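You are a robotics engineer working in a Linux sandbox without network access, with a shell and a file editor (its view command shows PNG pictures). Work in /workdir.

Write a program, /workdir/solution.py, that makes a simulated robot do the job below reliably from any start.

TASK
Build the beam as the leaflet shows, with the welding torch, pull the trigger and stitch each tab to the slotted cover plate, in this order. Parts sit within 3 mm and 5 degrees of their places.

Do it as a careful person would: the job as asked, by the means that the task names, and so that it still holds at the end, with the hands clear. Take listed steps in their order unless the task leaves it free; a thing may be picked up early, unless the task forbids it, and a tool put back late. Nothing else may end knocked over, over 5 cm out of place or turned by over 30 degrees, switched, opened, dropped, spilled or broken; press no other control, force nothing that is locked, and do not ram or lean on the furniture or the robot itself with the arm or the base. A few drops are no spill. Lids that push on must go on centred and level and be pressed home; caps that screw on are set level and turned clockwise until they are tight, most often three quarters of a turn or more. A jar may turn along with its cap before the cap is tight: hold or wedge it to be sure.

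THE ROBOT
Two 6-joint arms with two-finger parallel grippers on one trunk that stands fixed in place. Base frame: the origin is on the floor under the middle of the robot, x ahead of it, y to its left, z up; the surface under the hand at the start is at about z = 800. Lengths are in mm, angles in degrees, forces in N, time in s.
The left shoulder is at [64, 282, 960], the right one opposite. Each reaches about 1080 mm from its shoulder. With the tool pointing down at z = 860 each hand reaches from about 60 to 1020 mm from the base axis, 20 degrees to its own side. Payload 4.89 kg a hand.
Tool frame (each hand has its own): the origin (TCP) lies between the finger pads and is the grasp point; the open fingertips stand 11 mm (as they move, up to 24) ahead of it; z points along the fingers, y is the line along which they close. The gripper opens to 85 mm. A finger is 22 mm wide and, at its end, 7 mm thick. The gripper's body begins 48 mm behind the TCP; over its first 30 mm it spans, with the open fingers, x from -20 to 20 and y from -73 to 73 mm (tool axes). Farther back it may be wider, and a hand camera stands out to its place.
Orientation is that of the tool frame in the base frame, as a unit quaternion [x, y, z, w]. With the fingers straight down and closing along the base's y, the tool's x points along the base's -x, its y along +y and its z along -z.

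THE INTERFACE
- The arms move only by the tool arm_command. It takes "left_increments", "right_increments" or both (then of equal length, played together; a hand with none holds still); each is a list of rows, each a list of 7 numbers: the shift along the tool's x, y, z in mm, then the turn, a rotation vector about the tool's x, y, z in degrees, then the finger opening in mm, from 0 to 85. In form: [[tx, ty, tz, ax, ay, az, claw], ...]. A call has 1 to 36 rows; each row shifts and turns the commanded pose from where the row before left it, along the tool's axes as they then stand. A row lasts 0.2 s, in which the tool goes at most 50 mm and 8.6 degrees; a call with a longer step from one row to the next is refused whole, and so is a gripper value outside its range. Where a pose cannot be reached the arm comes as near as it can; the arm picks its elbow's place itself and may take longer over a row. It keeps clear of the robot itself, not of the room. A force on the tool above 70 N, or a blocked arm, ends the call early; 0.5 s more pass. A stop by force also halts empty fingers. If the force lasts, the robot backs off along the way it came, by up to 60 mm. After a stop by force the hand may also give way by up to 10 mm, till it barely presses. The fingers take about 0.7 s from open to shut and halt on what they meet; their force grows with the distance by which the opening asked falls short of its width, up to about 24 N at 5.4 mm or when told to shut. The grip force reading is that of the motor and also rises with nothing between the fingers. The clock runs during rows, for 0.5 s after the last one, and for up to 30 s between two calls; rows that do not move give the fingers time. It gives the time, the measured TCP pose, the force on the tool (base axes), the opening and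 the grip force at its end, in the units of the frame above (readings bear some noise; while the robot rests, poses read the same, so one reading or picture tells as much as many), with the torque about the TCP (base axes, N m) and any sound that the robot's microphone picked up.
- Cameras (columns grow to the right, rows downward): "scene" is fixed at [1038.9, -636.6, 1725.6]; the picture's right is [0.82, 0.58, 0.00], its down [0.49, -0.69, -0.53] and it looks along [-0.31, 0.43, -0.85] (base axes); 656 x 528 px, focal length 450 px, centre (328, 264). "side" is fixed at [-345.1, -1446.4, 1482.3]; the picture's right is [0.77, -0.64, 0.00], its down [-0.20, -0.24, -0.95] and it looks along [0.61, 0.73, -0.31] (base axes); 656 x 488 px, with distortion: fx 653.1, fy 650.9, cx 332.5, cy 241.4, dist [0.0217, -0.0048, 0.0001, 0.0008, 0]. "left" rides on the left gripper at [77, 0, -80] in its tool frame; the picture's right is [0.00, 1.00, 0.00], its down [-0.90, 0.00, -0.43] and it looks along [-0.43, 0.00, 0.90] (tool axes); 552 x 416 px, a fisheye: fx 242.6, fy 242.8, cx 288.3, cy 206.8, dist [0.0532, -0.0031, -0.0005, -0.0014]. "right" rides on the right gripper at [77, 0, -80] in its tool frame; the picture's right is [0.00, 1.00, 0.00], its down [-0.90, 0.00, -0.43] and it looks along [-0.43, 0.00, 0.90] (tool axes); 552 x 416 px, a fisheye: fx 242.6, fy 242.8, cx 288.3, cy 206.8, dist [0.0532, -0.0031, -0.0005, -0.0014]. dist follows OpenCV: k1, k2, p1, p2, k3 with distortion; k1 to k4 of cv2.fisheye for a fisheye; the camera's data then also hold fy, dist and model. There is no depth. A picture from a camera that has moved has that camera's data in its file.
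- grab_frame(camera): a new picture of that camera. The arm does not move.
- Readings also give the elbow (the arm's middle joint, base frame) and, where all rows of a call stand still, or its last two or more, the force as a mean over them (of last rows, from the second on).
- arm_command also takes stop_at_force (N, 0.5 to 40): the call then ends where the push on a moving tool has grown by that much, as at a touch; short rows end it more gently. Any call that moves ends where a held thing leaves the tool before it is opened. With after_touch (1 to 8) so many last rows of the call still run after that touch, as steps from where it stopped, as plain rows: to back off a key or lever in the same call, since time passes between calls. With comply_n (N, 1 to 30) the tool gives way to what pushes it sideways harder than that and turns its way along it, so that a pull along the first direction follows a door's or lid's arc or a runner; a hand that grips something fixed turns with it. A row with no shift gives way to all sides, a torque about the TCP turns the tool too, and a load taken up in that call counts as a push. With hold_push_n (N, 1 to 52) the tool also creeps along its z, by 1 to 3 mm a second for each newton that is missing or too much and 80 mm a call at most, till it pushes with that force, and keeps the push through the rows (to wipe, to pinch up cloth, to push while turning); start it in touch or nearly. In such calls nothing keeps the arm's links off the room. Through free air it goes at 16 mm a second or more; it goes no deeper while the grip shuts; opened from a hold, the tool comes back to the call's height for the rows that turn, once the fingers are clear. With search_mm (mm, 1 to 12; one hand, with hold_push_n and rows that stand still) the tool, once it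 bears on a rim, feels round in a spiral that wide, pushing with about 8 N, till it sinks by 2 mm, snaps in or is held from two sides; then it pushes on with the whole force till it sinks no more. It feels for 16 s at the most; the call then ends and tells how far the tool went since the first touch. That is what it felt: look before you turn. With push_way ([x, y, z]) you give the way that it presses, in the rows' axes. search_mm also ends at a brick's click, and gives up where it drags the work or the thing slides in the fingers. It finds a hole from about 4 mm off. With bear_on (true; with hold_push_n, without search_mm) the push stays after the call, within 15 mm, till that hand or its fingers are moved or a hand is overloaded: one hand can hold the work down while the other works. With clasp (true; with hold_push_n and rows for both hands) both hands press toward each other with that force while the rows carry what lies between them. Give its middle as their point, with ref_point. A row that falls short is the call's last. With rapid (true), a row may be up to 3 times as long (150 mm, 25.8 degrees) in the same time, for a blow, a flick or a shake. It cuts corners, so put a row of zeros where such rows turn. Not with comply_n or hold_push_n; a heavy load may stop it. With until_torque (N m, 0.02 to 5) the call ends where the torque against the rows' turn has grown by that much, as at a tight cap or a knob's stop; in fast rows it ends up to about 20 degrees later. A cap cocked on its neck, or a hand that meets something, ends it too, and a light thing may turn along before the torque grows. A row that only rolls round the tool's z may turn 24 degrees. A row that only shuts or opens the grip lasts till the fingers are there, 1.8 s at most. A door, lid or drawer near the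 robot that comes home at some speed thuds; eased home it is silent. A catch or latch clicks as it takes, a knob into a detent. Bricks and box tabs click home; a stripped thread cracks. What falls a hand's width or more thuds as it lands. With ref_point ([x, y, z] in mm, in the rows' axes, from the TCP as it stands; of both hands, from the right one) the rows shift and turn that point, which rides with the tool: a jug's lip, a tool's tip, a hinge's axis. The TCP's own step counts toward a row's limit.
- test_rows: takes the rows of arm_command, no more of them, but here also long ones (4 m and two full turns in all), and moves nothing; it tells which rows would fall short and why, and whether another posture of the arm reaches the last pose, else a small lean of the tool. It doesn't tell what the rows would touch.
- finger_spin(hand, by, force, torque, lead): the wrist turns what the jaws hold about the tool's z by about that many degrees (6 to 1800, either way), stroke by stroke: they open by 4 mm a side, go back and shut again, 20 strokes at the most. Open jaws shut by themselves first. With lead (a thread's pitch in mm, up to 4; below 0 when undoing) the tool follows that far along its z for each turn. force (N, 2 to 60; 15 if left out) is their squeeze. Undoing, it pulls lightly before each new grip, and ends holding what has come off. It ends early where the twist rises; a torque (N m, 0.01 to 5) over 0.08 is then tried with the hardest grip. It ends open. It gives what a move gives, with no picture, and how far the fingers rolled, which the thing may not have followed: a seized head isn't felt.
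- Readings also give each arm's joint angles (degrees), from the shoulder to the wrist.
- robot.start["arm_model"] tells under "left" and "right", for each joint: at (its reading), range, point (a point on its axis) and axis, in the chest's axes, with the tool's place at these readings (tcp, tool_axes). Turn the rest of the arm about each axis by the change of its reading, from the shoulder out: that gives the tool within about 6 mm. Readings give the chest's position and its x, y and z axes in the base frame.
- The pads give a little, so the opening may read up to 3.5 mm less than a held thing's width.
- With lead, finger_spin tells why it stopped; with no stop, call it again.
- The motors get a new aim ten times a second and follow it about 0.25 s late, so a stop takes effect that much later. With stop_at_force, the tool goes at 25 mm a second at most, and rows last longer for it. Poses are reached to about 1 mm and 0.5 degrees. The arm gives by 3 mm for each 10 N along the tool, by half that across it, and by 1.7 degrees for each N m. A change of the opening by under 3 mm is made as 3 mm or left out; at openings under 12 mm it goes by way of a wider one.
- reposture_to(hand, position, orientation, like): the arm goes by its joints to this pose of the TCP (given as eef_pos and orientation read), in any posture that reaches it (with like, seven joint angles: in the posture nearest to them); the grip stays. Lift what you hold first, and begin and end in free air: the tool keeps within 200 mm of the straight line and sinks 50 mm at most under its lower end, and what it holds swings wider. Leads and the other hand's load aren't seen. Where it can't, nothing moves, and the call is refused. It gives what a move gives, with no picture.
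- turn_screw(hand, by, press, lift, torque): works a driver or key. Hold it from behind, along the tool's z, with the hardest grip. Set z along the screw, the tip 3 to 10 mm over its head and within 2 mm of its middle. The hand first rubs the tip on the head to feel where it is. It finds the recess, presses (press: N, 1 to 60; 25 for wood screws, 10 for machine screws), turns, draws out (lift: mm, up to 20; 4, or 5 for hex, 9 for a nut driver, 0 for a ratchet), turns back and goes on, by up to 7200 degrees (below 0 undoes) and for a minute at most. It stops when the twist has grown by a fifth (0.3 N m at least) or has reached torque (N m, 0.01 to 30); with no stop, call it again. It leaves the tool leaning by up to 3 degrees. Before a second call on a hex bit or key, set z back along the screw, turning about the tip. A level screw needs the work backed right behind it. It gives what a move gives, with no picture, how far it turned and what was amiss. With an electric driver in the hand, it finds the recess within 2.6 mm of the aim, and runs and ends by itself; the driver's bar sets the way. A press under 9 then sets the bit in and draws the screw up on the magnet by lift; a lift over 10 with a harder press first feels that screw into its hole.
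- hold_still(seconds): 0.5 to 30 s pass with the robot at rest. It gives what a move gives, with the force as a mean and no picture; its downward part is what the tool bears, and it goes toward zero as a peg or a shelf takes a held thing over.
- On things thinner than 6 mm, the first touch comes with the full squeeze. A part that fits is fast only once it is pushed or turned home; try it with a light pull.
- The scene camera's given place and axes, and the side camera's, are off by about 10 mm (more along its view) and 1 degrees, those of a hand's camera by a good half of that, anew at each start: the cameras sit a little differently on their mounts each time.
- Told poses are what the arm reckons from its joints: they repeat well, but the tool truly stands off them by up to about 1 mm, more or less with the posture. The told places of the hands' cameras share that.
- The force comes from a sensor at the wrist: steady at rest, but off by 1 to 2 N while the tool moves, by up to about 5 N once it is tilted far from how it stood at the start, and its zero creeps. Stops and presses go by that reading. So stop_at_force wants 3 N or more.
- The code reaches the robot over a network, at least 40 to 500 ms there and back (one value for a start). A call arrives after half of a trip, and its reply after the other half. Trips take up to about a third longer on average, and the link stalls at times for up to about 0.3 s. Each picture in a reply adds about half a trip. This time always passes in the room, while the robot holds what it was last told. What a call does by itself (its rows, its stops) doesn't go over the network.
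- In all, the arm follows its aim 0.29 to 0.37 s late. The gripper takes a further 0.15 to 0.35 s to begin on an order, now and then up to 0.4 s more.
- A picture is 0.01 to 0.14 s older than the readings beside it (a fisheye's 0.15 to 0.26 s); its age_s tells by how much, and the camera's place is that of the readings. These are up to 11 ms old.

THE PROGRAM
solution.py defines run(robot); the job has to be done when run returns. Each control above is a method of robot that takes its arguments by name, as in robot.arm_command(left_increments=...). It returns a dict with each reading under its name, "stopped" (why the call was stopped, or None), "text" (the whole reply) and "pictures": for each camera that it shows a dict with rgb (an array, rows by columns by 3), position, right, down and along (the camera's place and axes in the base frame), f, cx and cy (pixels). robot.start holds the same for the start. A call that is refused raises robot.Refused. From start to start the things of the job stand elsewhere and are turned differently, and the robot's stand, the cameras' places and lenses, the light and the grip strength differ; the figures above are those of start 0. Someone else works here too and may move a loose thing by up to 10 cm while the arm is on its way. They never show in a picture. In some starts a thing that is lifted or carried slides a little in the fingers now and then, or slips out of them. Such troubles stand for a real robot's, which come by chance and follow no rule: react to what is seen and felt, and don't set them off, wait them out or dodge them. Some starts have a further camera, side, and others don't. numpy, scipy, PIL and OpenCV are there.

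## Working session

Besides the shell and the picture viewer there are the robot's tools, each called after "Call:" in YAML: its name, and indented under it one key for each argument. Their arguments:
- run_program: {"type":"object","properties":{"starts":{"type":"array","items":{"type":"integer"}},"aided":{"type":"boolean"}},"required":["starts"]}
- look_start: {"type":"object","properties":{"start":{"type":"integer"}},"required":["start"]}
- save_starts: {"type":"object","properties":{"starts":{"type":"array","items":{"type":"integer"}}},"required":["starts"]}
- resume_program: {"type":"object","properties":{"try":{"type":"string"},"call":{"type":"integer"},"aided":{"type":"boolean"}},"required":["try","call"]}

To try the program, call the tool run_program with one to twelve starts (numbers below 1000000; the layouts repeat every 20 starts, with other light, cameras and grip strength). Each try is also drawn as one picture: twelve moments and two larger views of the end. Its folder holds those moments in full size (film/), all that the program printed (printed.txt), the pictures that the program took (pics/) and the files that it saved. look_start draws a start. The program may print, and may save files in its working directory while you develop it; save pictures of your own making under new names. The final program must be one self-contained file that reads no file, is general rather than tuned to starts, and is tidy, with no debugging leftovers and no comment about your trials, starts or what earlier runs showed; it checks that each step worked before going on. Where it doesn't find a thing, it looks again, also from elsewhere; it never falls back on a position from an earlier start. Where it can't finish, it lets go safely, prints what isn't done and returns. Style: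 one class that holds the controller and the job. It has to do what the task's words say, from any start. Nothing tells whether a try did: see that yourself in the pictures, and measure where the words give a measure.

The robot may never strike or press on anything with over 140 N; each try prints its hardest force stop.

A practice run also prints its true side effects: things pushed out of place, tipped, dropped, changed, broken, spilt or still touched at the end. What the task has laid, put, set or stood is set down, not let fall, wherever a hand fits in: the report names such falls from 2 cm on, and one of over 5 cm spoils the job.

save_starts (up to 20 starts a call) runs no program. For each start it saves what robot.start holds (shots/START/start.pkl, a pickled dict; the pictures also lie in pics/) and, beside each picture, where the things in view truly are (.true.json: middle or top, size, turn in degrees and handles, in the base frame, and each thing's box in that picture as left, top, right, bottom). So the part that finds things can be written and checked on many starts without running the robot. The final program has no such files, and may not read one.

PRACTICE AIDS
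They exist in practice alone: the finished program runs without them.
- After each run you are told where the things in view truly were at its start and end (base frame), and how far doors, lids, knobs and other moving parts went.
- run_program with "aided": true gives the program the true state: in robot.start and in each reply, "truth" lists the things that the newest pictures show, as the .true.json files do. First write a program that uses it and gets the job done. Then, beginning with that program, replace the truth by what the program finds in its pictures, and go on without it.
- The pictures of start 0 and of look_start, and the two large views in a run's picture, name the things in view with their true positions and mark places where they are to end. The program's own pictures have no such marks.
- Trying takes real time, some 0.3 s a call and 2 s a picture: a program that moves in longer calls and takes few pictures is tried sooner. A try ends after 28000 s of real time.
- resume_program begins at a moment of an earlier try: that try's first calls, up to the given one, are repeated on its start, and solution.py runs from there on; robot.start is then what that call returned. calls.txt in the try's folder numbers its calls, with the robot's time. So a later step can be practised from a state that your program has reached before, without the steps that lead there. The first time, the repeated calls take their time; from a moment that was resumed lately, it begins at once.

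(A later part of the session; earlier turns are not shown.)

```bash
cd /workdir && cat src/p2_see.py src/p3_find.py
```

```text
    # ------------------------------------------------------------------ seeing

    def view_of(self, picture, hand=None):
        """A picture with its camera's told pose and, for a hand camera, the outline of the gripper before it."""
        told = np.eye(4)
        told[:3] = np.array([picture[key] for key in ('right', 'down', 'along', 'position')], float).T
        left, _, right = np.linalg.svd(told[:3, :3])
        told[:3, :3] = left @ right
        rgb = np.asarray(picture['rgb'], np.float32)
        view = SimpleNamespace(hand=hand, told=told, rgb=rgb / max(np.percentile(rgb, 85), 30.),
                               focal=vec(picture['f'], picture.get('fy', picture['f'])),
                               centre=vec(picture['cx'], picture['cy']), dist=picture.get('dist'),
                               fisheye=picture.get('model') == 'fisheye', tool=None, screens=[])
        if hand:
            view.tool = self.measured(hand)
            told[:3, 3] = view.tool[:3, 3] + told[:3, :3] @ CAMERA_OFFSET
            view.screens = [(self.gripper_boxes(self.width(h)), self.measured(h)) for h in HANDS]
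            view.screens += [(WRIST, self.measured(h)) for h in HANDS if h != hand]
        return view

    @staticmethod
    def gripper_boxes(opening):
        half, tip = opening / 2, fingertips(opening) + 1
        boxes = [(-24, 24, -48, 48, -120, -45)]
        for s in (-1, 1):
            boxes += [(-13, 13, s * (half - .5), s * (half + 11), tip - 42, tip + 2),
                      (-15, 15, s * (half + 2), s * (half + 20), tip - 45, tip - 12),
                      (-21, 21, s * max(half - 22, 3), s * (half + 42), -75, tip - 38)]
        return np.sort(np.array(boxes, float).reshape(-1, 3, 2), axis=2)

    def camera(self, view):
        return view.told @ self.mount[view.hand] if view.hand else view.told

    def project(self, view, points, camera=None):
        """Pixels of base-frame points."""
        camera = self.camera(view) if camera is None else camera
        p = (points - camera[:3, 3]) @ camera[:3, :3]
        if not view.fisheye:
            return view.centre + view.focal * p[..., :2] / np.maximum(p[..., 2:], 1e-6)
        r = np.hypot(p[..., 0], p[..., 1]) + 1e-9
        angle = np.arctan2(r, p[..., 2])
        bent = angle * (1 + angle ** 2 * np.polyval(view.dist[3::-1], np.minimum(angle, 1.4) ** 2))
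        return view.centre + view.focal * p[..., :2] * (bent / r)[..., None]

    @staticmethod
    def in_picture(view, pixels, margin=5):
        height, width = view.rgb.shape[:2]
        inside = ((pixels > margin) & (pixels < vec(width, height) - 1 - margin)).all(-1)
        if view.fisheye:
            inside &= np.linalg.norm(pixels - view.centre, axis=-1) < .5 * width - 4 - margin
        return inside

    def in_sight(self, view, points, screens=()):
        """Which points are in the picture and hidden by none of the (boxes, pose) screens."""
        clear = self.in_picture(view, self.project(view, points))
        for boxes, T in [*view.screens, *screens]:
            back = inv(T)
            eye = apply(back, self.camera(view)[:3, 3])
            rays = apply(back, points) - eye
            rays = np.where(np.abs(rays) < 1e-9, 1e-9, rays)
            hits = (boxes[None] - eye[:, None]) / rays[:, None, :, None]
            enter, leave = hits.min(3).max(2), hits.max(3).min(2)
            clear &= ~((enter < leave) & (enter < 1) & (leave > 0)).any(1)
        return clear

    @staticmethod
    def round_edges(model, eye):
        """The near halves of a lathed model's rings, and its silhouette, as seen from eye."""
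        near = (unit(eye - model.points) * model.outward).sum(1) > .2
        edges = [(model.points[near], model.ways[near], model.outward[near])]
        x, radius, slope = model.flanks.T[..., None]
        axis, toward = vec(1, 0, 0), unit(eye * (0, 1, 1))
        lean = np.clip((radius + slope * (eye[0] - x)) / np.hypot(eye[1], eye[2]), -1, 1)
        for side in (-1, 1):
            out = lean * toward + side * np.sqrt(1 - lean ** 2) * np.cross(axis, toward)
            edges.append((x * axis + radius * out, axis + slope * out, out))
        return [np.concatenate(column) for column in zip(*edges)]

    def outline(self, view, things, T, screens=()):
        """Points and directions, in the frame T, of the edges that this view shows of the (model, pose) things."""
        screens = [*screens, *[(model.boxes, T @ at) for model, at in things]]
        points, ways = [], []
        for model, at in things:
            p, way, out = model.points, model.ways, model.outward
            if model.flanks is not None:
                p, way, out = self.round_edges(model, apply(inv(T @ at), self.camera(view)[:3, 3]))
            shown = self.in_sight(view, apply(T @ at, p + .05 * out), screens)
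            points.append(apply(at, p[shown]))
            ways.append(way[shown] @ at[:3, :3].T)
        return np.concatenate(points), np.concatenate(ways)

    def across(self, view, points, ways, T):
        """Pixels of edge points, and the direction across each edge in the picture."""
        pixels = self.project(view, apply(T, points))
        along = unit(self.project(view, apply(T, points + .5 * ways)) - pixels)
        return pixels, along[:, ::-1] * (1, -1)

    @staticmethod
    def sample(image, pixels):
        pixels = pixels.astype(np.float32)
        return cv2.remap(image, pixels[..., 0], pixels[..., 1], cv2.INTER_LINEAR, borderMode=cv2.BORDER_REPLICATE)

    def nearest_edges(self, view, pixels, normals, reach):
        """How far along its normal the picture's edge lies from each pixel, and how strong it is."""
        steps = np.arange(-reach - 1.5, reach + 1.6, .5)
        lines = pixels[:, None] + steps[:, None] * normals[:, None]
        along = (normals[:, ::-1] * (-1, 1))[:, None]
        profile = np.mean([self.sample(view.rgb, lines + k * along) for k in (-2, -1, 0, 1, 2)], axis=0)
        slope = np.linalg.norm(profile[:, 3:] - profile[:, :-3], axis=2)
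        before, here, after = slope[:, :-2], slope[:, 1:-1], slope[:, 2:]
        steps = -reach - .25 + .5 * np.arange(here.shape[1])
        merit = np.where((here >= before) & (here > after), np.sqrt(here) * np.exp(-(steps / reach) ** 2), 0)
        best = np.arange(len(pixels)), merit.argmax(1)
        bend = np.minimum(before[best] - 2 * here[best] + after[best], -1e-6)
        offset = steps[best[1]] + .25 * np.clip((before[best] - after[best]) / bend, -1, 1)
        return offset, np.where(merit[best] > 0, here[best], 0)

    def fit(self, views, things, T, slack, reaches=(5, 3, 2, 2), screens=(), calibrate=False):
        """Refines the pose T of rigidly joined things; slack tells how far each of its six numbers may give.

        With calibrate, the mount of the views' camera is refined too. Returns the pose and the share of the
        expected edges that the pictures confirm.
        """
        slack = vec(*slack, *([8, 8, 8, 1, 1, 1] if calibrate else [0] * 6))
        free, change, hand = slack > 0, np.zeros(12), views[0].hand
        start, mount = T, self.mount[hand]
        share = 0.
        for reach in reaches:
            matches = []
            for view in views:
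                points, ways = self.outline(view, things, T, screens)
                if len(points):
                    pixels, normals = self.across(view, points, ways, T)
                    offset, strength = self.nearest_edges(view, pixels, normals, reach)
                    matches.append((view, points, normals, (pixels * normals).sum(1) + offset,
                                    np.clip((strength - .025) / .08, 0, 1)))
            if not matches:
                return T, 0.

            def misses(x):
                change[free] = x
                moved, mounted = start @ pose(*change[:6]), mount @ pose(*change[6:])
                return np.concatenate([
                    (self.project(v, apply(moved, p), v.told @ mounted if calibrate else None) * n).sum(1) - edge
                    for v, p, n, edge, _ in matches])

            weight = np.concatenate([m[4] for m in matches])
            x = change[free].copy()
            for _ in range(4):
                miss = misses(x)
                slopes = np.array([(misses(x + .01 * e) - miss) / .01 for e in np.eye(len(x))]).T
                trust = weight / (1 + (miss / (.3 * reach)) ** 2) ** 2
                stiffness = np.diag(2 / slack[free] ** 2)
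                x = x - np.linalg.solve(slopes.T @ (trust[:, None] * slopes) + stiffness,
                                        slopes.T @ (trust * miss) + stiffness @ x)
            share = float(np.mean((np.abs(misses(x)) < 1) & (weight > .15)))
            T = start @ pose(*change[:6])
            if calibrate:
                self.mount[hand] = mount @ pose(*change[6:])
        return T, share

    def ranked(self, views, things, T, changes, blur=1., screens=(), count=1):
        """Of the poses T @ change, so many distinct ones whose edges lie best on those of the pictures."""
        changes = np.asarray(changes, float)
        poses = np.tile(HERE, (len(changes), 1, 1))
        poses[:, :3, :3] = Rotation.from_rotvec(changes[:, 3:], degrees=True).as_matrix()
        poses[:, :3, 3] = changes[:, :3]
        poses, score, marks = T @ poses, np.zeros(len(changes)), [np.zeros((len(changes), 1, 2))]
        for view in views:
            points, ways = self.outline(view, things, T, screens)
            if not len(points):
                continue
            keep = np.linspace(0, len(points) - 1, min(len(points), 300)).astype(int)
            points, normals = points[keep], self.across(view, points[keep], ways[keep], T)[1]
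            soft = cv2.GaussianBlur(view.rgb, (0, 0), blur)
            pixels = self.project(view, points @ poses[:, :3, :3].transpose(0, 2, 1) + poses[:, None, :3, 3])
            step = self.sample(soft, pixels + blur * normals) - self.sample(soft, pixels - blur * normals)
            score += (np.tanh(np.linalg.norm(step, axis=2) / .2) * self.in_picture(view, pixels)).sum(1)
            marks.append(pixels[:, ::10])
        marks, best = np.concatenate(marks, 1), []
        while len(best) < count and score.max() >= 0:
            best.append(poses[score.argmax()])
            score[np.linalg.norm(marks - marks[score.argmax()], axis=2).max(1) < 5 * blur] = -1
        return best

    def best_of(self, *arguments):
        return self.ranked(*arguments)[0]

    def lock_on(self, views, things, T, changes, blur, slack):
        """Fits things from the pose T and then from the likeliest changes of it, till a fit is convincing."""
        best = self.fit(views, things, T, slack, (5, 4, 3, 2, 2))
        if best[1] < .85:
            for start in self.ranked(views, things, T, changes, blur, count=30):
                best = max(best, self.fit(views, things, start, slack, (5, 4, 3, 2, 2)), key=lambda fit: fit[1])
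                if best[1] > .85:
                    break
        return best[0]

    # ------------------------------------------------------------------ finding

    def candidates(self, view, probes, height, centre, radius, yaws, count=16):
        """Likely poses on the table of a thing whose plan view shows each probe's cue (cue, x, y, length, width)."""
        cell = 2.5
        ticks = np.arange(-radius, radius + cell, cell)
        plan = np.stack([*np.meshgrid(ticks, ticks), np.full((len(ticks),) * 2, height)], -1)
        found = []
        for yaw in yaws:
            T = pose(centre[0], centre[1], TABLE_Z, rz=yaw)
            pixels = self.project(view, apply(T, plan))
            photo = cv2.GaussianBlur(self.sample(view.rgb, pixels), (0, 0), .7)
            eye = apply(inv(T), self.camera(view)[:3, 3])
            steep = np.linalg.norm(plan - eye, axis=2) < 2.3 * eye[2]
            inside = (self.in_picture(view, pixels) & steep).astype(np.float32)
            tint = photo / (photo.sum(2, keepdims=True) + .15)
            tint /= np.median(tint[inside > 0], axis=0) if inside.any() else 1
            cues = {'dark': lambda: np.clip((.65 - photo.max(2)) / .3, 0, 1),
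                    'red': lambda: np.clip((tint[..., 0] - tint[..., 1:].max(2) - .15) / .5, 0, 1),
                    'blue': lambda: np.clip((tint[..., 2] - tint[..., :2].max(2) - .1) / .35, 0, 1),
                    'wood': lambda: np.clip((tint[..., 0] - tint[..., 2] - .1) / .2, 0, 1),
                    'bare': lambda: np.clip((.3 - tint[..., 0] + tint[..., 2]) / .2, 0, 1),
                    'end': lambda: np.tanh(np.linalg.norm(cv2.Sobel(photo, -1, 1, 0), axis=2) / .7),
                    'side': lambda: np.tanh(np.linalg.norm(cv2.Sobel(photo, -1, 0, 1), axis=2) / .7)}
            cues = {name: cues[name]() * inside for name in {probe[0] for probe in probes}}
            score = 0
            for name, x, y, length, width in probes:
                mean = cv2.blur(cues[name], (max(1, round(length / cell)), max(1, round(width / cell))))
                mean = cv2.warpAffine(mean, np.float32([[1, 0, -x / cell], [0, 1, -y / cell]]), mean.shape[::-1])
                score = score + np.sqrt(np.maximum(mean, 0))
            peaks = np.argwhere(score == cv2.dilate(score, np.ones((9, 9), np.uint8)))
            for row, column in sorted(peaks, key=lambda p: -score[p[0], p[1]])[:3]:
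                found.append((score[row, column], T @ pose(ticks[column], ticks[row])))
        return distinct(found, count)

    @staticmethod
    def rectangle(length, width):
        """Probes for the four sides of a rectangle."""
        return ([('side', x * length / 4, y * width / 2, length / 2, 4) for x in (-1, 1) for y in (-1, 1)]
                + [('end', x * length / 2, 0, 4, width) for x in (-1, 1)])

    def track(self, view, things, T, rough, screens=()):
        """Fits things that stand on the table near the pose T; if that is rough, shifts and turns are tried first."""
        if rough:
            T = self.best_of([view], things, T, spread(x=(12.5, 2.5), y=(12.5, 2.5), rz=(7.5, 1.5)), 1.5, screens)
        return self.fit([view], things, T, (10, 10, 0, 0, 0, 5), (4, 3, 2, 2), screens)

    def things_of(self, what):
        """The (model, pose) things that make up the jig, the board or the lying torch as they are now."""
        if what == 'jig':
            return [(JIG, HERE)] + [(part.model, part.place) for part in self.parts if part.state == 'placed']
        if what == 'board':
            return [(BOARD, HERE)] + [(part.model, part.home) for part in self.parts if part.state == 'waiting']
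        return [(model, LYING @ at) for model, at in TORCH]

    def spot(self, view, what):
        """Searches all of this view for the jig, the board or the torch. False if it is not there."""
        rounds, height = [[HERE]], 10
        if what == 'jig':
            probes, yaws = self.rectangle(240, 120), np.arange(0, 180, 4)
            probes += [('dark', x, 0, 100, 100) for x in (-55, 55)] + [('red', x, 0, 25, 60) for x in (-97, 97)]
        elif what == 'board':
            probes, yaws, rounds = self.rectangle(230, 260), np.arange(-90, 90, 4), [[HERE, pose(rz=180)]]
            for cue, margin in (('wood', -5), ('bare', 6)):
                probes += [probe for s in (-1, 1)
                           for probe in ((cue, s * (115 + margin), 0, 8, 240), (cue, 0, s * (130 + margin), 210, 8))]
        else:
            probes = [('dark', -20, 0, 60, 24), ('dark', 45, 0, 60, 24), ('red', 44, 23, 32, 5), ('blue', 87, 0, 8, 24)]
            yaws, height = np.arange(0, 360, 4), 20
            if self.torch_home is not None:
                rounds.append([propped(pitch) for pitch in (5, 9, 13)])
        best, merit, things = None, .62, self.things_of(what)
        candidates = self.candidates(view, probes, height, view.tool[:2, 3], 420, yaws)
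        for flips in rounds:
            for rank, T in enumerate(candidates):
                for flip in flips:
                    fitted = self.track(view, things, T @ flip, True)[0]
                    free, share = self.fit([view], things, fitted, (10, 10, 6, 1.5, 1.5, 3), (6, 4, 3, 2, 2))
                    fitted = fitted @ pose(*parts_of(inv(fitted) @ free) * (1, 1, 0, 0, 0, 1))
                    share -= .01 * rank + 8 / (len(self.outline(view, things, fitted)[0]) + 1)  # few edges prove little
                    self.note('  try', share)
                    if share > merit:
                        best, merit = fitted, share
                if merit > .74:
                    break
            self.note('spot', what, merit)
            if best is not None:
                setattr(self, what, best @ pose(rz=180) if what == 'jig' and best[1, 0] < 0 else best)
                return True
        return False

    def find(self, hand, what):
        """Looks for the jig, the board or the torch from high above, from one place after another."""
        known = getattr(self, what)
        first = vec(*LOOKOUTS[what]) if known is None else known[:2, 3]
        farthest = (800 if first[1] < -200 else 720, 280)
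        self.rise(hand, 960)
        for offset in ((0, 0), (-70, -90), (-70, 90), (90, 0), (-160, 0)):
            if self.spot(self.look_from(hand, pose(*np.minimum(first + offset, farthest), 1100) @ DOWN), what):
                return
        raise Trouble(f'the {what} was not found')

    def refresh(self, view, what, screens=()):
        """Measures the jig, the board or the torch anew in a close view; False if it is not about where it was."""
        for rough in (False, True):
            T, share = self.track(view, self.things_of(what), getattr(self, what), rough, screens)
            self.note('refresh', what, parts_of(inv(getattr(self, what)) @ T)[[0, 1, 5]], share)
            if share > .62:
                setattr(self, what, T)
                return True
        return False

    def calibrate(self, hand):
        """Finds how the hand's camera truly sits on its mount, from several views of the empty jig."""
        jig = [(JIG, HERE)]
        changes = spread(x=(15, 3), y=(15, 3), z=(8, 8), rz=(1.5, 1.5))
        corners = JIG.points[::20]
        for attempt in range(3):
            self.mount[hand] = HERE
            if attempt or self.jig is None:
                self.find(hand, 'jig')
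            seen = []
            for yaw, tilt, along, distance in ((0, 0, 0, 210), (-90, 0, 30, 190), (0, 0, 90, 165), (0, -25, 0, 210),
                                               (0, 0, -90, 165), (80, 0, -30, 190)):
                view = self.look_at(hand, apply(self.jig, vec(along, 0, 12)), distance, yaw, tilt, 85)
                T = self.best_of([view], jig, self.jig, changes, 2)
                T, share = self.fit([view], jig, T, (10, 10, 10, 1, 1, 2))
                if share > .5:
                    seen.append((view, T))
            if len(seen) < 5:
                continue

            def misses(x):
                return np.concatenate([
                    self.project(v, apply(self.jig @ pose(x[6], x[7], rz=x[8]), corners), v.told @ pose(*x[:6]))
                    - self.project(v, apply(T, corners)) for v, T in seen]).ravel()

            x = least_squares(misses, np.zeros(9), loss='soft_l1').x
            self.mount[hand], T = pose(*x[:6]), self.jig @ pose(x[6], x[7], rz=x[8])
            views = [view for view, _ in seen]
            for _ in range(2):
                T = self.fit(views, jig, T, (10, 10, .3, 0, 0, 2), (3, 2, 2), calibrate=True)[0]
            singles = [self.fit([view], jig, T, (5, 5, 0, 0, 0, 2), (3, 2)) for view in views]
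            if all(share > .6 and np.linalg.norm(single[:3, 3] - T[:3, 3]) < 1.2 for single, share in singles):
                self.jig = placed(T, [*T[:2, 3], TABLE_Z])
                return
        raise Trouble(f'the {hand} camera could not be calibrated')
```

```bash
cd /workdir && cat src/p3_search.py src/p4_build.py
```

```text
    # ------------------------------------------------------------------ searching for a fallen part

    def edge_volume(self, view, grid):
        """For each of the directions WAYS and each point of the grid, how well the view shows an unknown edge there."""
        unknown = np.ones(view.rgb.shape[:2], np.float32)
        for what in ('board', 'jig'):
            T = getattr(self, what)
            points, ways = self.outline(view, self.things_of(what), T)
            ends = np.stack([self.project(view, apply(T, points + k * ways)) for k in (-3, 3)], 1)
            cv2.polylines(unknown, np.round(ends).astype(np.int32), False, .3, 3)
        pixels = self.project(view, grid).astype(np.float32)
        soft, flat = cv2.GaussianBlur(view.rgb, (0, 0), 1), pixels.reshape(-1, grid.shape[2], 2)
        gx, gy = (self.sample(cv2.Sobel(soft, -1, *d), flat).reshape(grid.shape) for d in ((1, 0), (0, 1)))
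        steps, volume = np.stack(np.gradient(pixels, axis=(2, 1, 0)), -1), []
        for way in WAYS.astype(np.float32):
            x, y = np.split(unit(steps @ way), 2, axis=-1)
            volume.append(np.linalg.norm(gx * y - gy * x, axis=-1) - np.linalg.norm(gx * x + gy * y, axis=-1))
        weight = self.sample(unknown, flat).reshape(grid.shape[:3]) * self.in_picture(view, pixels)
        return np.tanh(np.maximum(volume, 0) / .25) * weight

    def loose_poses(self, views, part, centre, slope):
        """Likely poses of a part within 80 mm of centre with this slope of its length, a few for each tilt about it."""
        cell, rim, model = 2.5, 44, part.model
        ticks, heights = cell * np.arange(-76, 77), TABLE_Z + cell * np.arange(46)
        grid = np.stack(np.meshgrid(heights, centre[1] + ticks, centre[0] + ticks, indexing='ij')[::-1], -1)
        volume = sum(self.edge_volume(view, grid) for view in views)
        size = len(ticks) - 2 * rim
        for tilt in (-25, -10, 0, 10, 25) if model is COVER else range(-105, 106, 15):
            found = []
            for yaw in range(0, 180, 5 if model is RIB else 2):
                T = pose(rz=yaw) @ pose(ry=slope) @ pose(rx=tilt)
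                upper = np.flatnonzero(model.outward @ T[2, :3] > -.4)
                upper = upper[np.linspace(0, len(upper) - 1, 60).astype(int)]
                points = apply(T, model.points[upper])
                corner = vec(*points[:, :2].mean(0), apply(T, model.points)[:, 2].min())
                ways = np.abs(model.ways[upper] @ T[:3, :3].T @ WAYS.T).argmax(1)
                cells = np.round((points - corner) / cell).astype(int) + (rim, rim, 0)
                levels = min(25, len(heights) - cells[:, 2].max())
                score = sum(volume[way, z:z + levels, y:y + size, x:x + size] for way, (x, y, z) in zip(ways, cells))
                for _ in range(3):
                    z, y, x = np.unravel_index(score.argmax(), score.shape)
                    found.append((score[z, y, x], placed(T, grid[z, rim + y, rim + x] - corner)))
                    score[:, max(0, y - 4):y + 5, max(0, x - 4):x + 5] = 0
            yield from distinct([(score, T) for score, T in found if self.has_room(part, T, 4)], 3)

    def has_room(self, part, T, margin):
        """Whether a part at T would keep out of the table, the board, the jig and the other parts."""
        points = apply(T, part.model.points)
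        for what in ('board', 'jig'):
            (base, _), *others = self.things_of(what)
            near = apply(inv(getattr(self, what)), points)
            boxes = base.boxes[:1] if T[2, 2] > .8 else base.boxes
            if ((near[:, None] > boxes[..., 0] + (2, 2, -50)) & (near[:, None] < boxes[..., 1] - margin)).all(2).any():
                return False
            if any(np.linalg.norm(near.mean(0) - apply(at, model.points).mean(0)) < 9 for model, at in others):
                return False
        return points[:, 2].min() > TABLE_Z - margin

    def fit_loose(self, views, part, T, rough):
        """Fits a part that is near T and may lie any way. Returns its pose and the share of confirmed edges."""
        middle = pose(*part.model.points.mean(0))
        thing, screens = [(part.model, inv(middle))], self.others(part, 'board') + self.others(part, 'jig')
        T = T @ middle
        if rough:
            changes = spread(x=(2, 2), y=(3, 1.5), z=(3, 1.5), rx=(6, 6), ry=(8, 4) if part.model is RIB else (6, 2))
            T = self.best_of(views, thing, T, changes, 1, screens)
        T, share = self.fit(views, thing, T, (5, 5, 5, 8, 5, 5), (4, 3, 2, 2), screens)
        return T @ inv(middle), share * self.has_room(part, T @ inv(middle), 2)

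    def refit_loose(self, views, part, T):
        """The best fit from T, also tipped about the part's long edges, as one clear edge can hold a fit askew."""
        edges = [pose(y=y) for y in (-25, 25)] if part.model is COVER else [pose(z=z) for z in (0, 40)]
        tips = [edge @ pose(rx=angle) @ inv(edge) for edge in edges for angle in (-16, -8, 8, 16)]
        fits = [self.fit_loose(views, part, T @ tip, False) for tip in [HERE, *tips]]
        return max([self.fit_loose(views, part, T, True), *fits], key=lambda fit: fit[1])

    def search(self, hand, part):
        """The pose of a part that is not where it should be: looks under the hand, then over the board and the jig."""
        slopes = (0, 12, -12, 24, -24, 38, -38) if part.model is RIB else (0, 12, -12)
        sweeps = [(0, 0, slope) for slope in slopes] + [(x, y, 0) for y in (70, -70) for x in (-70, 70)]
        self.rise(hand, 960)
        for spot in [T[:2, 3] for T in (self.measured(hand), self.board, self.jig)]:
            views = [self.look_at(hand, vec(*spot, TABLE_Z + 20), 230, yaw, 0, 85) for yaw in (10, -50, -110)]
            for *offset, slope in sweeps:
                guesses = [self.board @ part.home, *self.loose_poses(views, part, spot + offset, slope)]
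                fits = [self.fit_loose(views, part, T, True) for T in guesses]
                T, share = max((self.refit_loose(views, part, T) for T in distinct([fit[::-1] for fit in fits], 4)),
                               key=lambda fit: fit[1])
                self.note('search', spot + offset, share, parts_of(T))
                if share > .62:
                    target = vec(*np.clip(T[:2, 3], spot - 60, spot + 60), T[2, 3] + 20)
                    closer = [self.look_at(hand, target, 190, yaw) for yaw in (-130, -75, -20, 35)]
                    T, share = self.refit_loose(views + closer, part, T)
                    self.note('  closer', parts_of(T), share)
                    if share > .7:
                        return T
        raise Trouble(f'a {part.name} is not to be found')

    # ------------------------------------------------------------------ building

    @staticmethod
    def over(T, height):
        """The tool pointing at a part from this height, closing across it, its camera on the robot's side."""
        return T @ pose(z=height, rz=0 if -135 <= heading(T) < 45 else 180) @ DOWN

    def crowding(self, part, goal, width):
        """How much of the fingers, opened round this width at goal, would lie within the things near the part."""
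        half, tip = min(width + 20, 82) / 2, fingertips(width) - 9
        fingers = apply(goal, [(x, side * (half + y), tip - back) for x in np.linspace(-11, 11, 8) for side in (-1, 1)
                               for back in range(0, 40, 3) for y in np.linspace(0, 7.5 + back / 4, 4)])
        inside = False
        for boxes, T in self.others(part, 'board') + self.others(part, 'jig'):
            near = apply(inv(T), fingers)[:, None]
            inside |= ((near > boxes[..., 0] + .5) & (near < boxes[..., 1] - .5)).all(2).any(1)
        return np.sum(inside)

    def grip_on(self, part, T):
        """The grip with the most room on a part that is at T, or the next one each time the fingers were blocked.

        An upright part is taken from above; a fallen one by its ends or, with the tool nearer to plumb, by its long
        edges. Returns the tool's pose, the width between the fingers and how far along the part they are.
        """
        if T[2, 2] > UPRIGHT:
            places = (0, 41, -41) if part.model is COVER else (0,)
            grips = [(self.over(T @ pose(along), part.grip), part.thick, along) for along in places]
        else:
            lean = np.clip(np.degrees(np.arctan2(T[2, 2], T[2, 1])), -15, 15)
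            lower_edge = pose(z=0 if lean > 0 else 40)
            level = T @ lower_edge @ pose(rx=lean) @ inv(lower_edge)
            grips = [(level @ pose(along, fingertips(40) - 8, 20, rx=90), 40, along) for along in (25, -25)]
            if part.model is RIB:
                grips.insert(0, (T @ pose(0, fingertips(70) - 8, 16, rx=90) @ pose(rz=-90), 70, 0))
        self.note('crowding', [int(self.crowding(part, *grip[:2])) for grip in grips], self.blocked)
        return sorted(grips, key=lambda grip: self.crowding(part, *grip[:2]))[self.blocked % len(grips)]

    def hand_for(self, part, lying):
        goals = [self.over(T, 110) for T in (lying, self.jig @ part.place)]
        strain = {hand: max(self.overreach(hand, goal) for goal in goals) for hand in HANDS}
        return 'left' if strain['left'] < max(-10, strain['right']) else 'right'

    def look_beside(self, hand, T, opening):
        """A view of a standing part from a little to one side, so that its face shows."""
        goal = placed(self.over(T, 0), [*T[:2, 3], CARRY_Z])
        aside = goal[:3, 1] * -np.sign(goal[:3, 1] @ vec(1, .5, 0))
        return self.look_from(hand, pose(*35 * aside) @ goal, opening)

    def others(self, part, what):
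        T = getattr(self, what)
        return [(model.boxes, T @ at) for model, at in self.things_of(what)
                if at is not part.place and at is not part.home]

    def locate(self, hand, part):
        """The part's pose in its holder, from a close view."""
        for _ in range(3):
            view = self.look_beside(hand, self.board @ part.home, part.thick + 26)
            if self.refresh(view, 'board'):
                T, share = self.fit([view], [(part.model, HERE)], self.board @ part.home, (2, 1, .3, .3, .3, 1),
                                    (3, 2, 2), self.others(part, 'board'))
                self.note('locate', part.name, parts_of(inv(self.board @ part.home) @ T), share)
                return T if share > .55 else None
            self.find(hand, 'board')
        raise Trouble('the board does not stay in sight')

    def holds(self, hand, width):
        return abs(self.width(hand) - width) < 2.5

    def grasp(self, hand, goal, width):
        """Grips something of this width at goal, or just short of it if the fingertips touch down there."""
        opening = min(width + 20, 82)
        self.go(hand, goal @ pose(z=-40), opening, rest=1)
        self.settle(hand, goal @ pose(z=-40))
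        if self.go(hand, self.shifted(hand, goal), step=10, stop_at_force=6):
            self.note('touch', parts_of(inv(goal) @ self.measured(hand)), self.last[hand + '_force'])
            if np.linalg.norm((goal - self.measured(hand))[:3, 3]) > 7:
                self.blocked += 1
                return False
            self.go(hand, self.measured(hand) @ pose(z=fingertips(opening) - fingertips(width)), rest=1)
        self.grip(hand, 0)
        self.note('grasp', self.width(hand), self.last[hand + '_force'])
        return self.holds(hand, width)

    def pick(self, hand, T, goal, width):
        """Grips the part that is at T and lifts it. Returns its pose in the tool's frame, or None."""
        if self.grasp(hand, goal, width):
            held = inv(self.measured(hand)) @ T
            self.rise(hand, self.aim[hand][2, 3] + 20, step=7)
            if self.holds(hand, width):
                self.rise(hand, CARRY_Z, step=15)
            if self.holds(hand, width):
                return held
        self.release(hand, width)
        return None

    def release(self, hand, width):
        self.grip(hand, min(85, width + 14))
        self.rise(hand, CARRY_Z)

    def turn_up(self, part, T):
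        """Picks a fallen part up by its edges, turns it upright and passes it to the right hand.

        Returns its pose in the right tool's frame, or None.
        """
        T = T if T[2, 1] > 0 else T @ pose(rz=180)
        goal, width, along = self.grip_on(part, T)
        self.park('right')
        unwound = goal @ pose(z=-120, rz=heading(goal @ DOWN) + 25)
        self.go('left', self.reachable('left', unwound))
        wrist = self.last['left_joint angles'][-1]
        wanted = (wrist - heading(goal @ DOWN) - 25 + 180) % 360 - 180
        turn = np.clip(wanted, -WRIST_ROLL, WRIST_ROLL) - wrist
        for _ in range(2):
            self.go('left', self.aim['left'] @ pose(rz=turn / 2))
        askew = goal @ pose(rz=wrist + turn - wanted)
        held = self.pick('left', askew @ inv(goal) @ T, askew, width)
        if held is None:
            return None
        stage = pose(600, 0, 990, rz=65)
        lifted = self.reachable('left', placed(askew, [*askew[:2, 3], 980]))
        for goal in (lifted, lifted @ pose(rz=-turn / 2), pose(600, 60, 1000, rz=-25) @ DOWN, stage @ inv(held)):
            self.go('left', goal, step=20, turn=6)
            if not self.holds('left', width):
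                return None
        stage, thing = stage @ pose(-along), [(part.model, pose(along))]
        for _ in range(3):
            views = [self.look_from('right', self.over(stage, 130), part.thick + 20), self.picture('left')]
            if not self.holds('left', width):
                return None
            T = self.lock_on(views, thing, stage, spread(x=(4, 2), y=(4, 2), z=(4, 2), rx=(16, 4)), 1.5, (4,) * 6)
            T, share = self.fit(views, thing, T, (4,) * 6, (3, 2, 2))
            self.note('stage', parts_of(inv(stage) @ T), share)
            if share > .55 and self.grasp('right', self.over(T, part.grip), part.thick):
                self.grip('left', min(85, width + 20))
                self.go('left', self.aim['left'] @ pose(z=-90), step=20)
                self.park('left')
                return inv(self.measured('right')) @ T @ pose(along)
            self.grip('right', part.thick + 20)
        raise Trouble(f'a {part.name} could not be passed on')

    def in_hand(self, view, part, held):
        """The held part's pose in the tool's frame. Only the cover plate shows how far it has slid."""
        thing, T, slack = [(part.model, HERE)], view.tool @ held, (0, 1, 0, 0, 0, .3)
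        if part.model is COVER:
            T = self.best_of([view], thing, T, [(0, 0, z, 0, 0, 0) for z in np.arange(-9, 2.)], .8)
            slack = (1, 1, 2, 1, 1, .3)
        T, share = self.fit([view], thing, T, slack, (3, 2, 2))
        self.note('in hand', parts_of(inv(view.tool @ held) @ T), share)
        return inv(view.tool) @ T if share > .5 else held

    def seat_pose(self, part, held):
        """The tool's pose with the held part in its place."""
        goals = [self.jig @ part.place @ pose(rz=flip) @ inv(held) for flip in (0, 180)]
        return max(goals, key=lambda goal: goal[:3, 0] @ vec(-1, 1, 0))

    def line_up(self, hand, part, held, clearance):
        """Holds the part just over its place, measuring part and jig in the same picture. None if it is lost."""
        for _ in range(4):
            goal = self.seat_pose(part, held)
            view = self.look_from(hand, placed(goal, [*goal[:2, 3], CARRY_Z]))
            if not self.holds(hand, part.thick):
                return None
            held = self.in_hand(view, part, held)
            if not self.refresh(view, 'jig', [(part.model.boxes, view.tool @ held)]):
                self.find(hand, 'jig')
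                continue
            if np.linalg.norm((self.seat_pose(part, held) - view.tool)[:2, 3]) > 15:
                continue
            self.go(hand, self.shifted(hand, pose(z=clearance) @ self.seat_pose(part, held)), step=12, rest=2)
            view = self.picture(hand)
            if not self.holds(hand, part.thick):
                return None
            held = self.in_hand(view, part, held)
            if self.refresh(view, 'jig', [(part.model.boxes, view.tool @ held)]):
                if np.linalg.norm((self.seat_pose(part, held) - view.tool)[:2, 3]) < 5:
                    return held
            self.rise(hand, CARRY_Z)
        raise Trouble('the jig does not stay in sight')

    def insert(self, hand, part, held):
        """Lowers the part into its place, feeling round for it where it stops short. False if it is lost."""
        for _ in range(3):
            held = self.line_up(hand, part, held, part.entry + 10)
            if held is None:
                return False
            seat, short = self.seat_pose(part, held), part.entry
            for x, y in FEELING:
                if y and short < part.entry - 2.5:
                    continue
                goal = seat @ pose(x, y)
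                self.settle(hand, placed(goal, [*goal[:2, 3], self.measured(hand)[2, 3]]))
                self.go(hand, self.shifted(hand, pose(z=-3) @ goal), step=4, stop_at_force=6)
                short = self.measured(hand)[2, 3] - seat[2, 3]
                self.note('insert', (x, y), round(short, 1), parts_of(inv(goal) @ self.measured(hand)), self.last[hand + '_force'])
                if short < (15 if part.model is RIB else 2.5) or not self.holds(hand, part.thick):
                    return True
                self.go(hand, pose(z=4) @ self.aim[hand], step=5, rest=1)
            if short < part.entry - 2.5:
                self.go(hand, self.shifted(hand, pose(z=-3) @ seat), step=4, stop_at_force=6)
                return True
            self.rise(hand, CARRY_Z, step=10)
        raise Trouble(f'a {part.name} does not go into its place')

    def seated(self, hand, part):
        """The part's pose near its place in the jig, from a close view, or None."""
        place = self.jig @ part.place
        view = self.look_beside(hand, place, None)
        self.refresh(view, 'jig', [(part.model.boxes, place)])
        place, thing, screens = self.jig @ part.place, [(part.model, HERE)], self.others(part, 'jig')
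        changes = [(x, 0, z, 0, 0, 0) for x in (-2, 0, 2) for z in range(43)]
        T = self.best_of([view], thing, place, changes, 1, screens)
        T, share = self.fit([view], thing, T, (2, 1, 3, 2, 2, 1), (3, 2, 2), screens)
        self.note('seated', parts_of(inv(place) @ T), share)
        return T if share > .45 else None

    def in_place(self, part, T):
        points = apply(inv(self.jig @ part.place) @ T, part.model.points)
        return np.abs(np.abs(points) - np.abs(part.model.points)).max() < (5 if part.model is RIB else 2.8)

    def fit_part(self, part):
        """Takes the part from its holder to its place, and from wherever it ends up if that does not work."""
        hand = self.hand_for(part, self.board @ part.home)
        self.park(OTHER[hand])
        T, part.state, self.blocked = self.locate(hand, part), 'loose', 0
        for _ in range(7):
            T = self.search(hand, part) if T is None else T
            if self.in_place(part, T):
                part.state = 'placed'
                return
            if T[2, 2] > UPRIGHT:
                hand = self.hand_for(part, T)
                self.park(OTHER[hand])
                held = self.pick(hand, T, *self.grip_on(part, T)[:2])
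            else:
                held = self.turn_up(part, T)
                hand = 'left' if held is None else 'right'
            T = None
            if held is not None:
                self.blocked = 0
                inserted = self.insert(hand, part, pose(y=-held[1, 3]) @ held)
                self.release(hand, part.thick)
                T = self.seated(hand, part) if inserted else None
        raise Trouble(f'a {part.name} does not go into its place')

    def build(self):
        self.park('left')
        self.calibrate('right')
        self.park('right')
        self.calibrate('left')
        self.find('left', 'board')
        for part in self.parts:
            self.fit_part(part)
```

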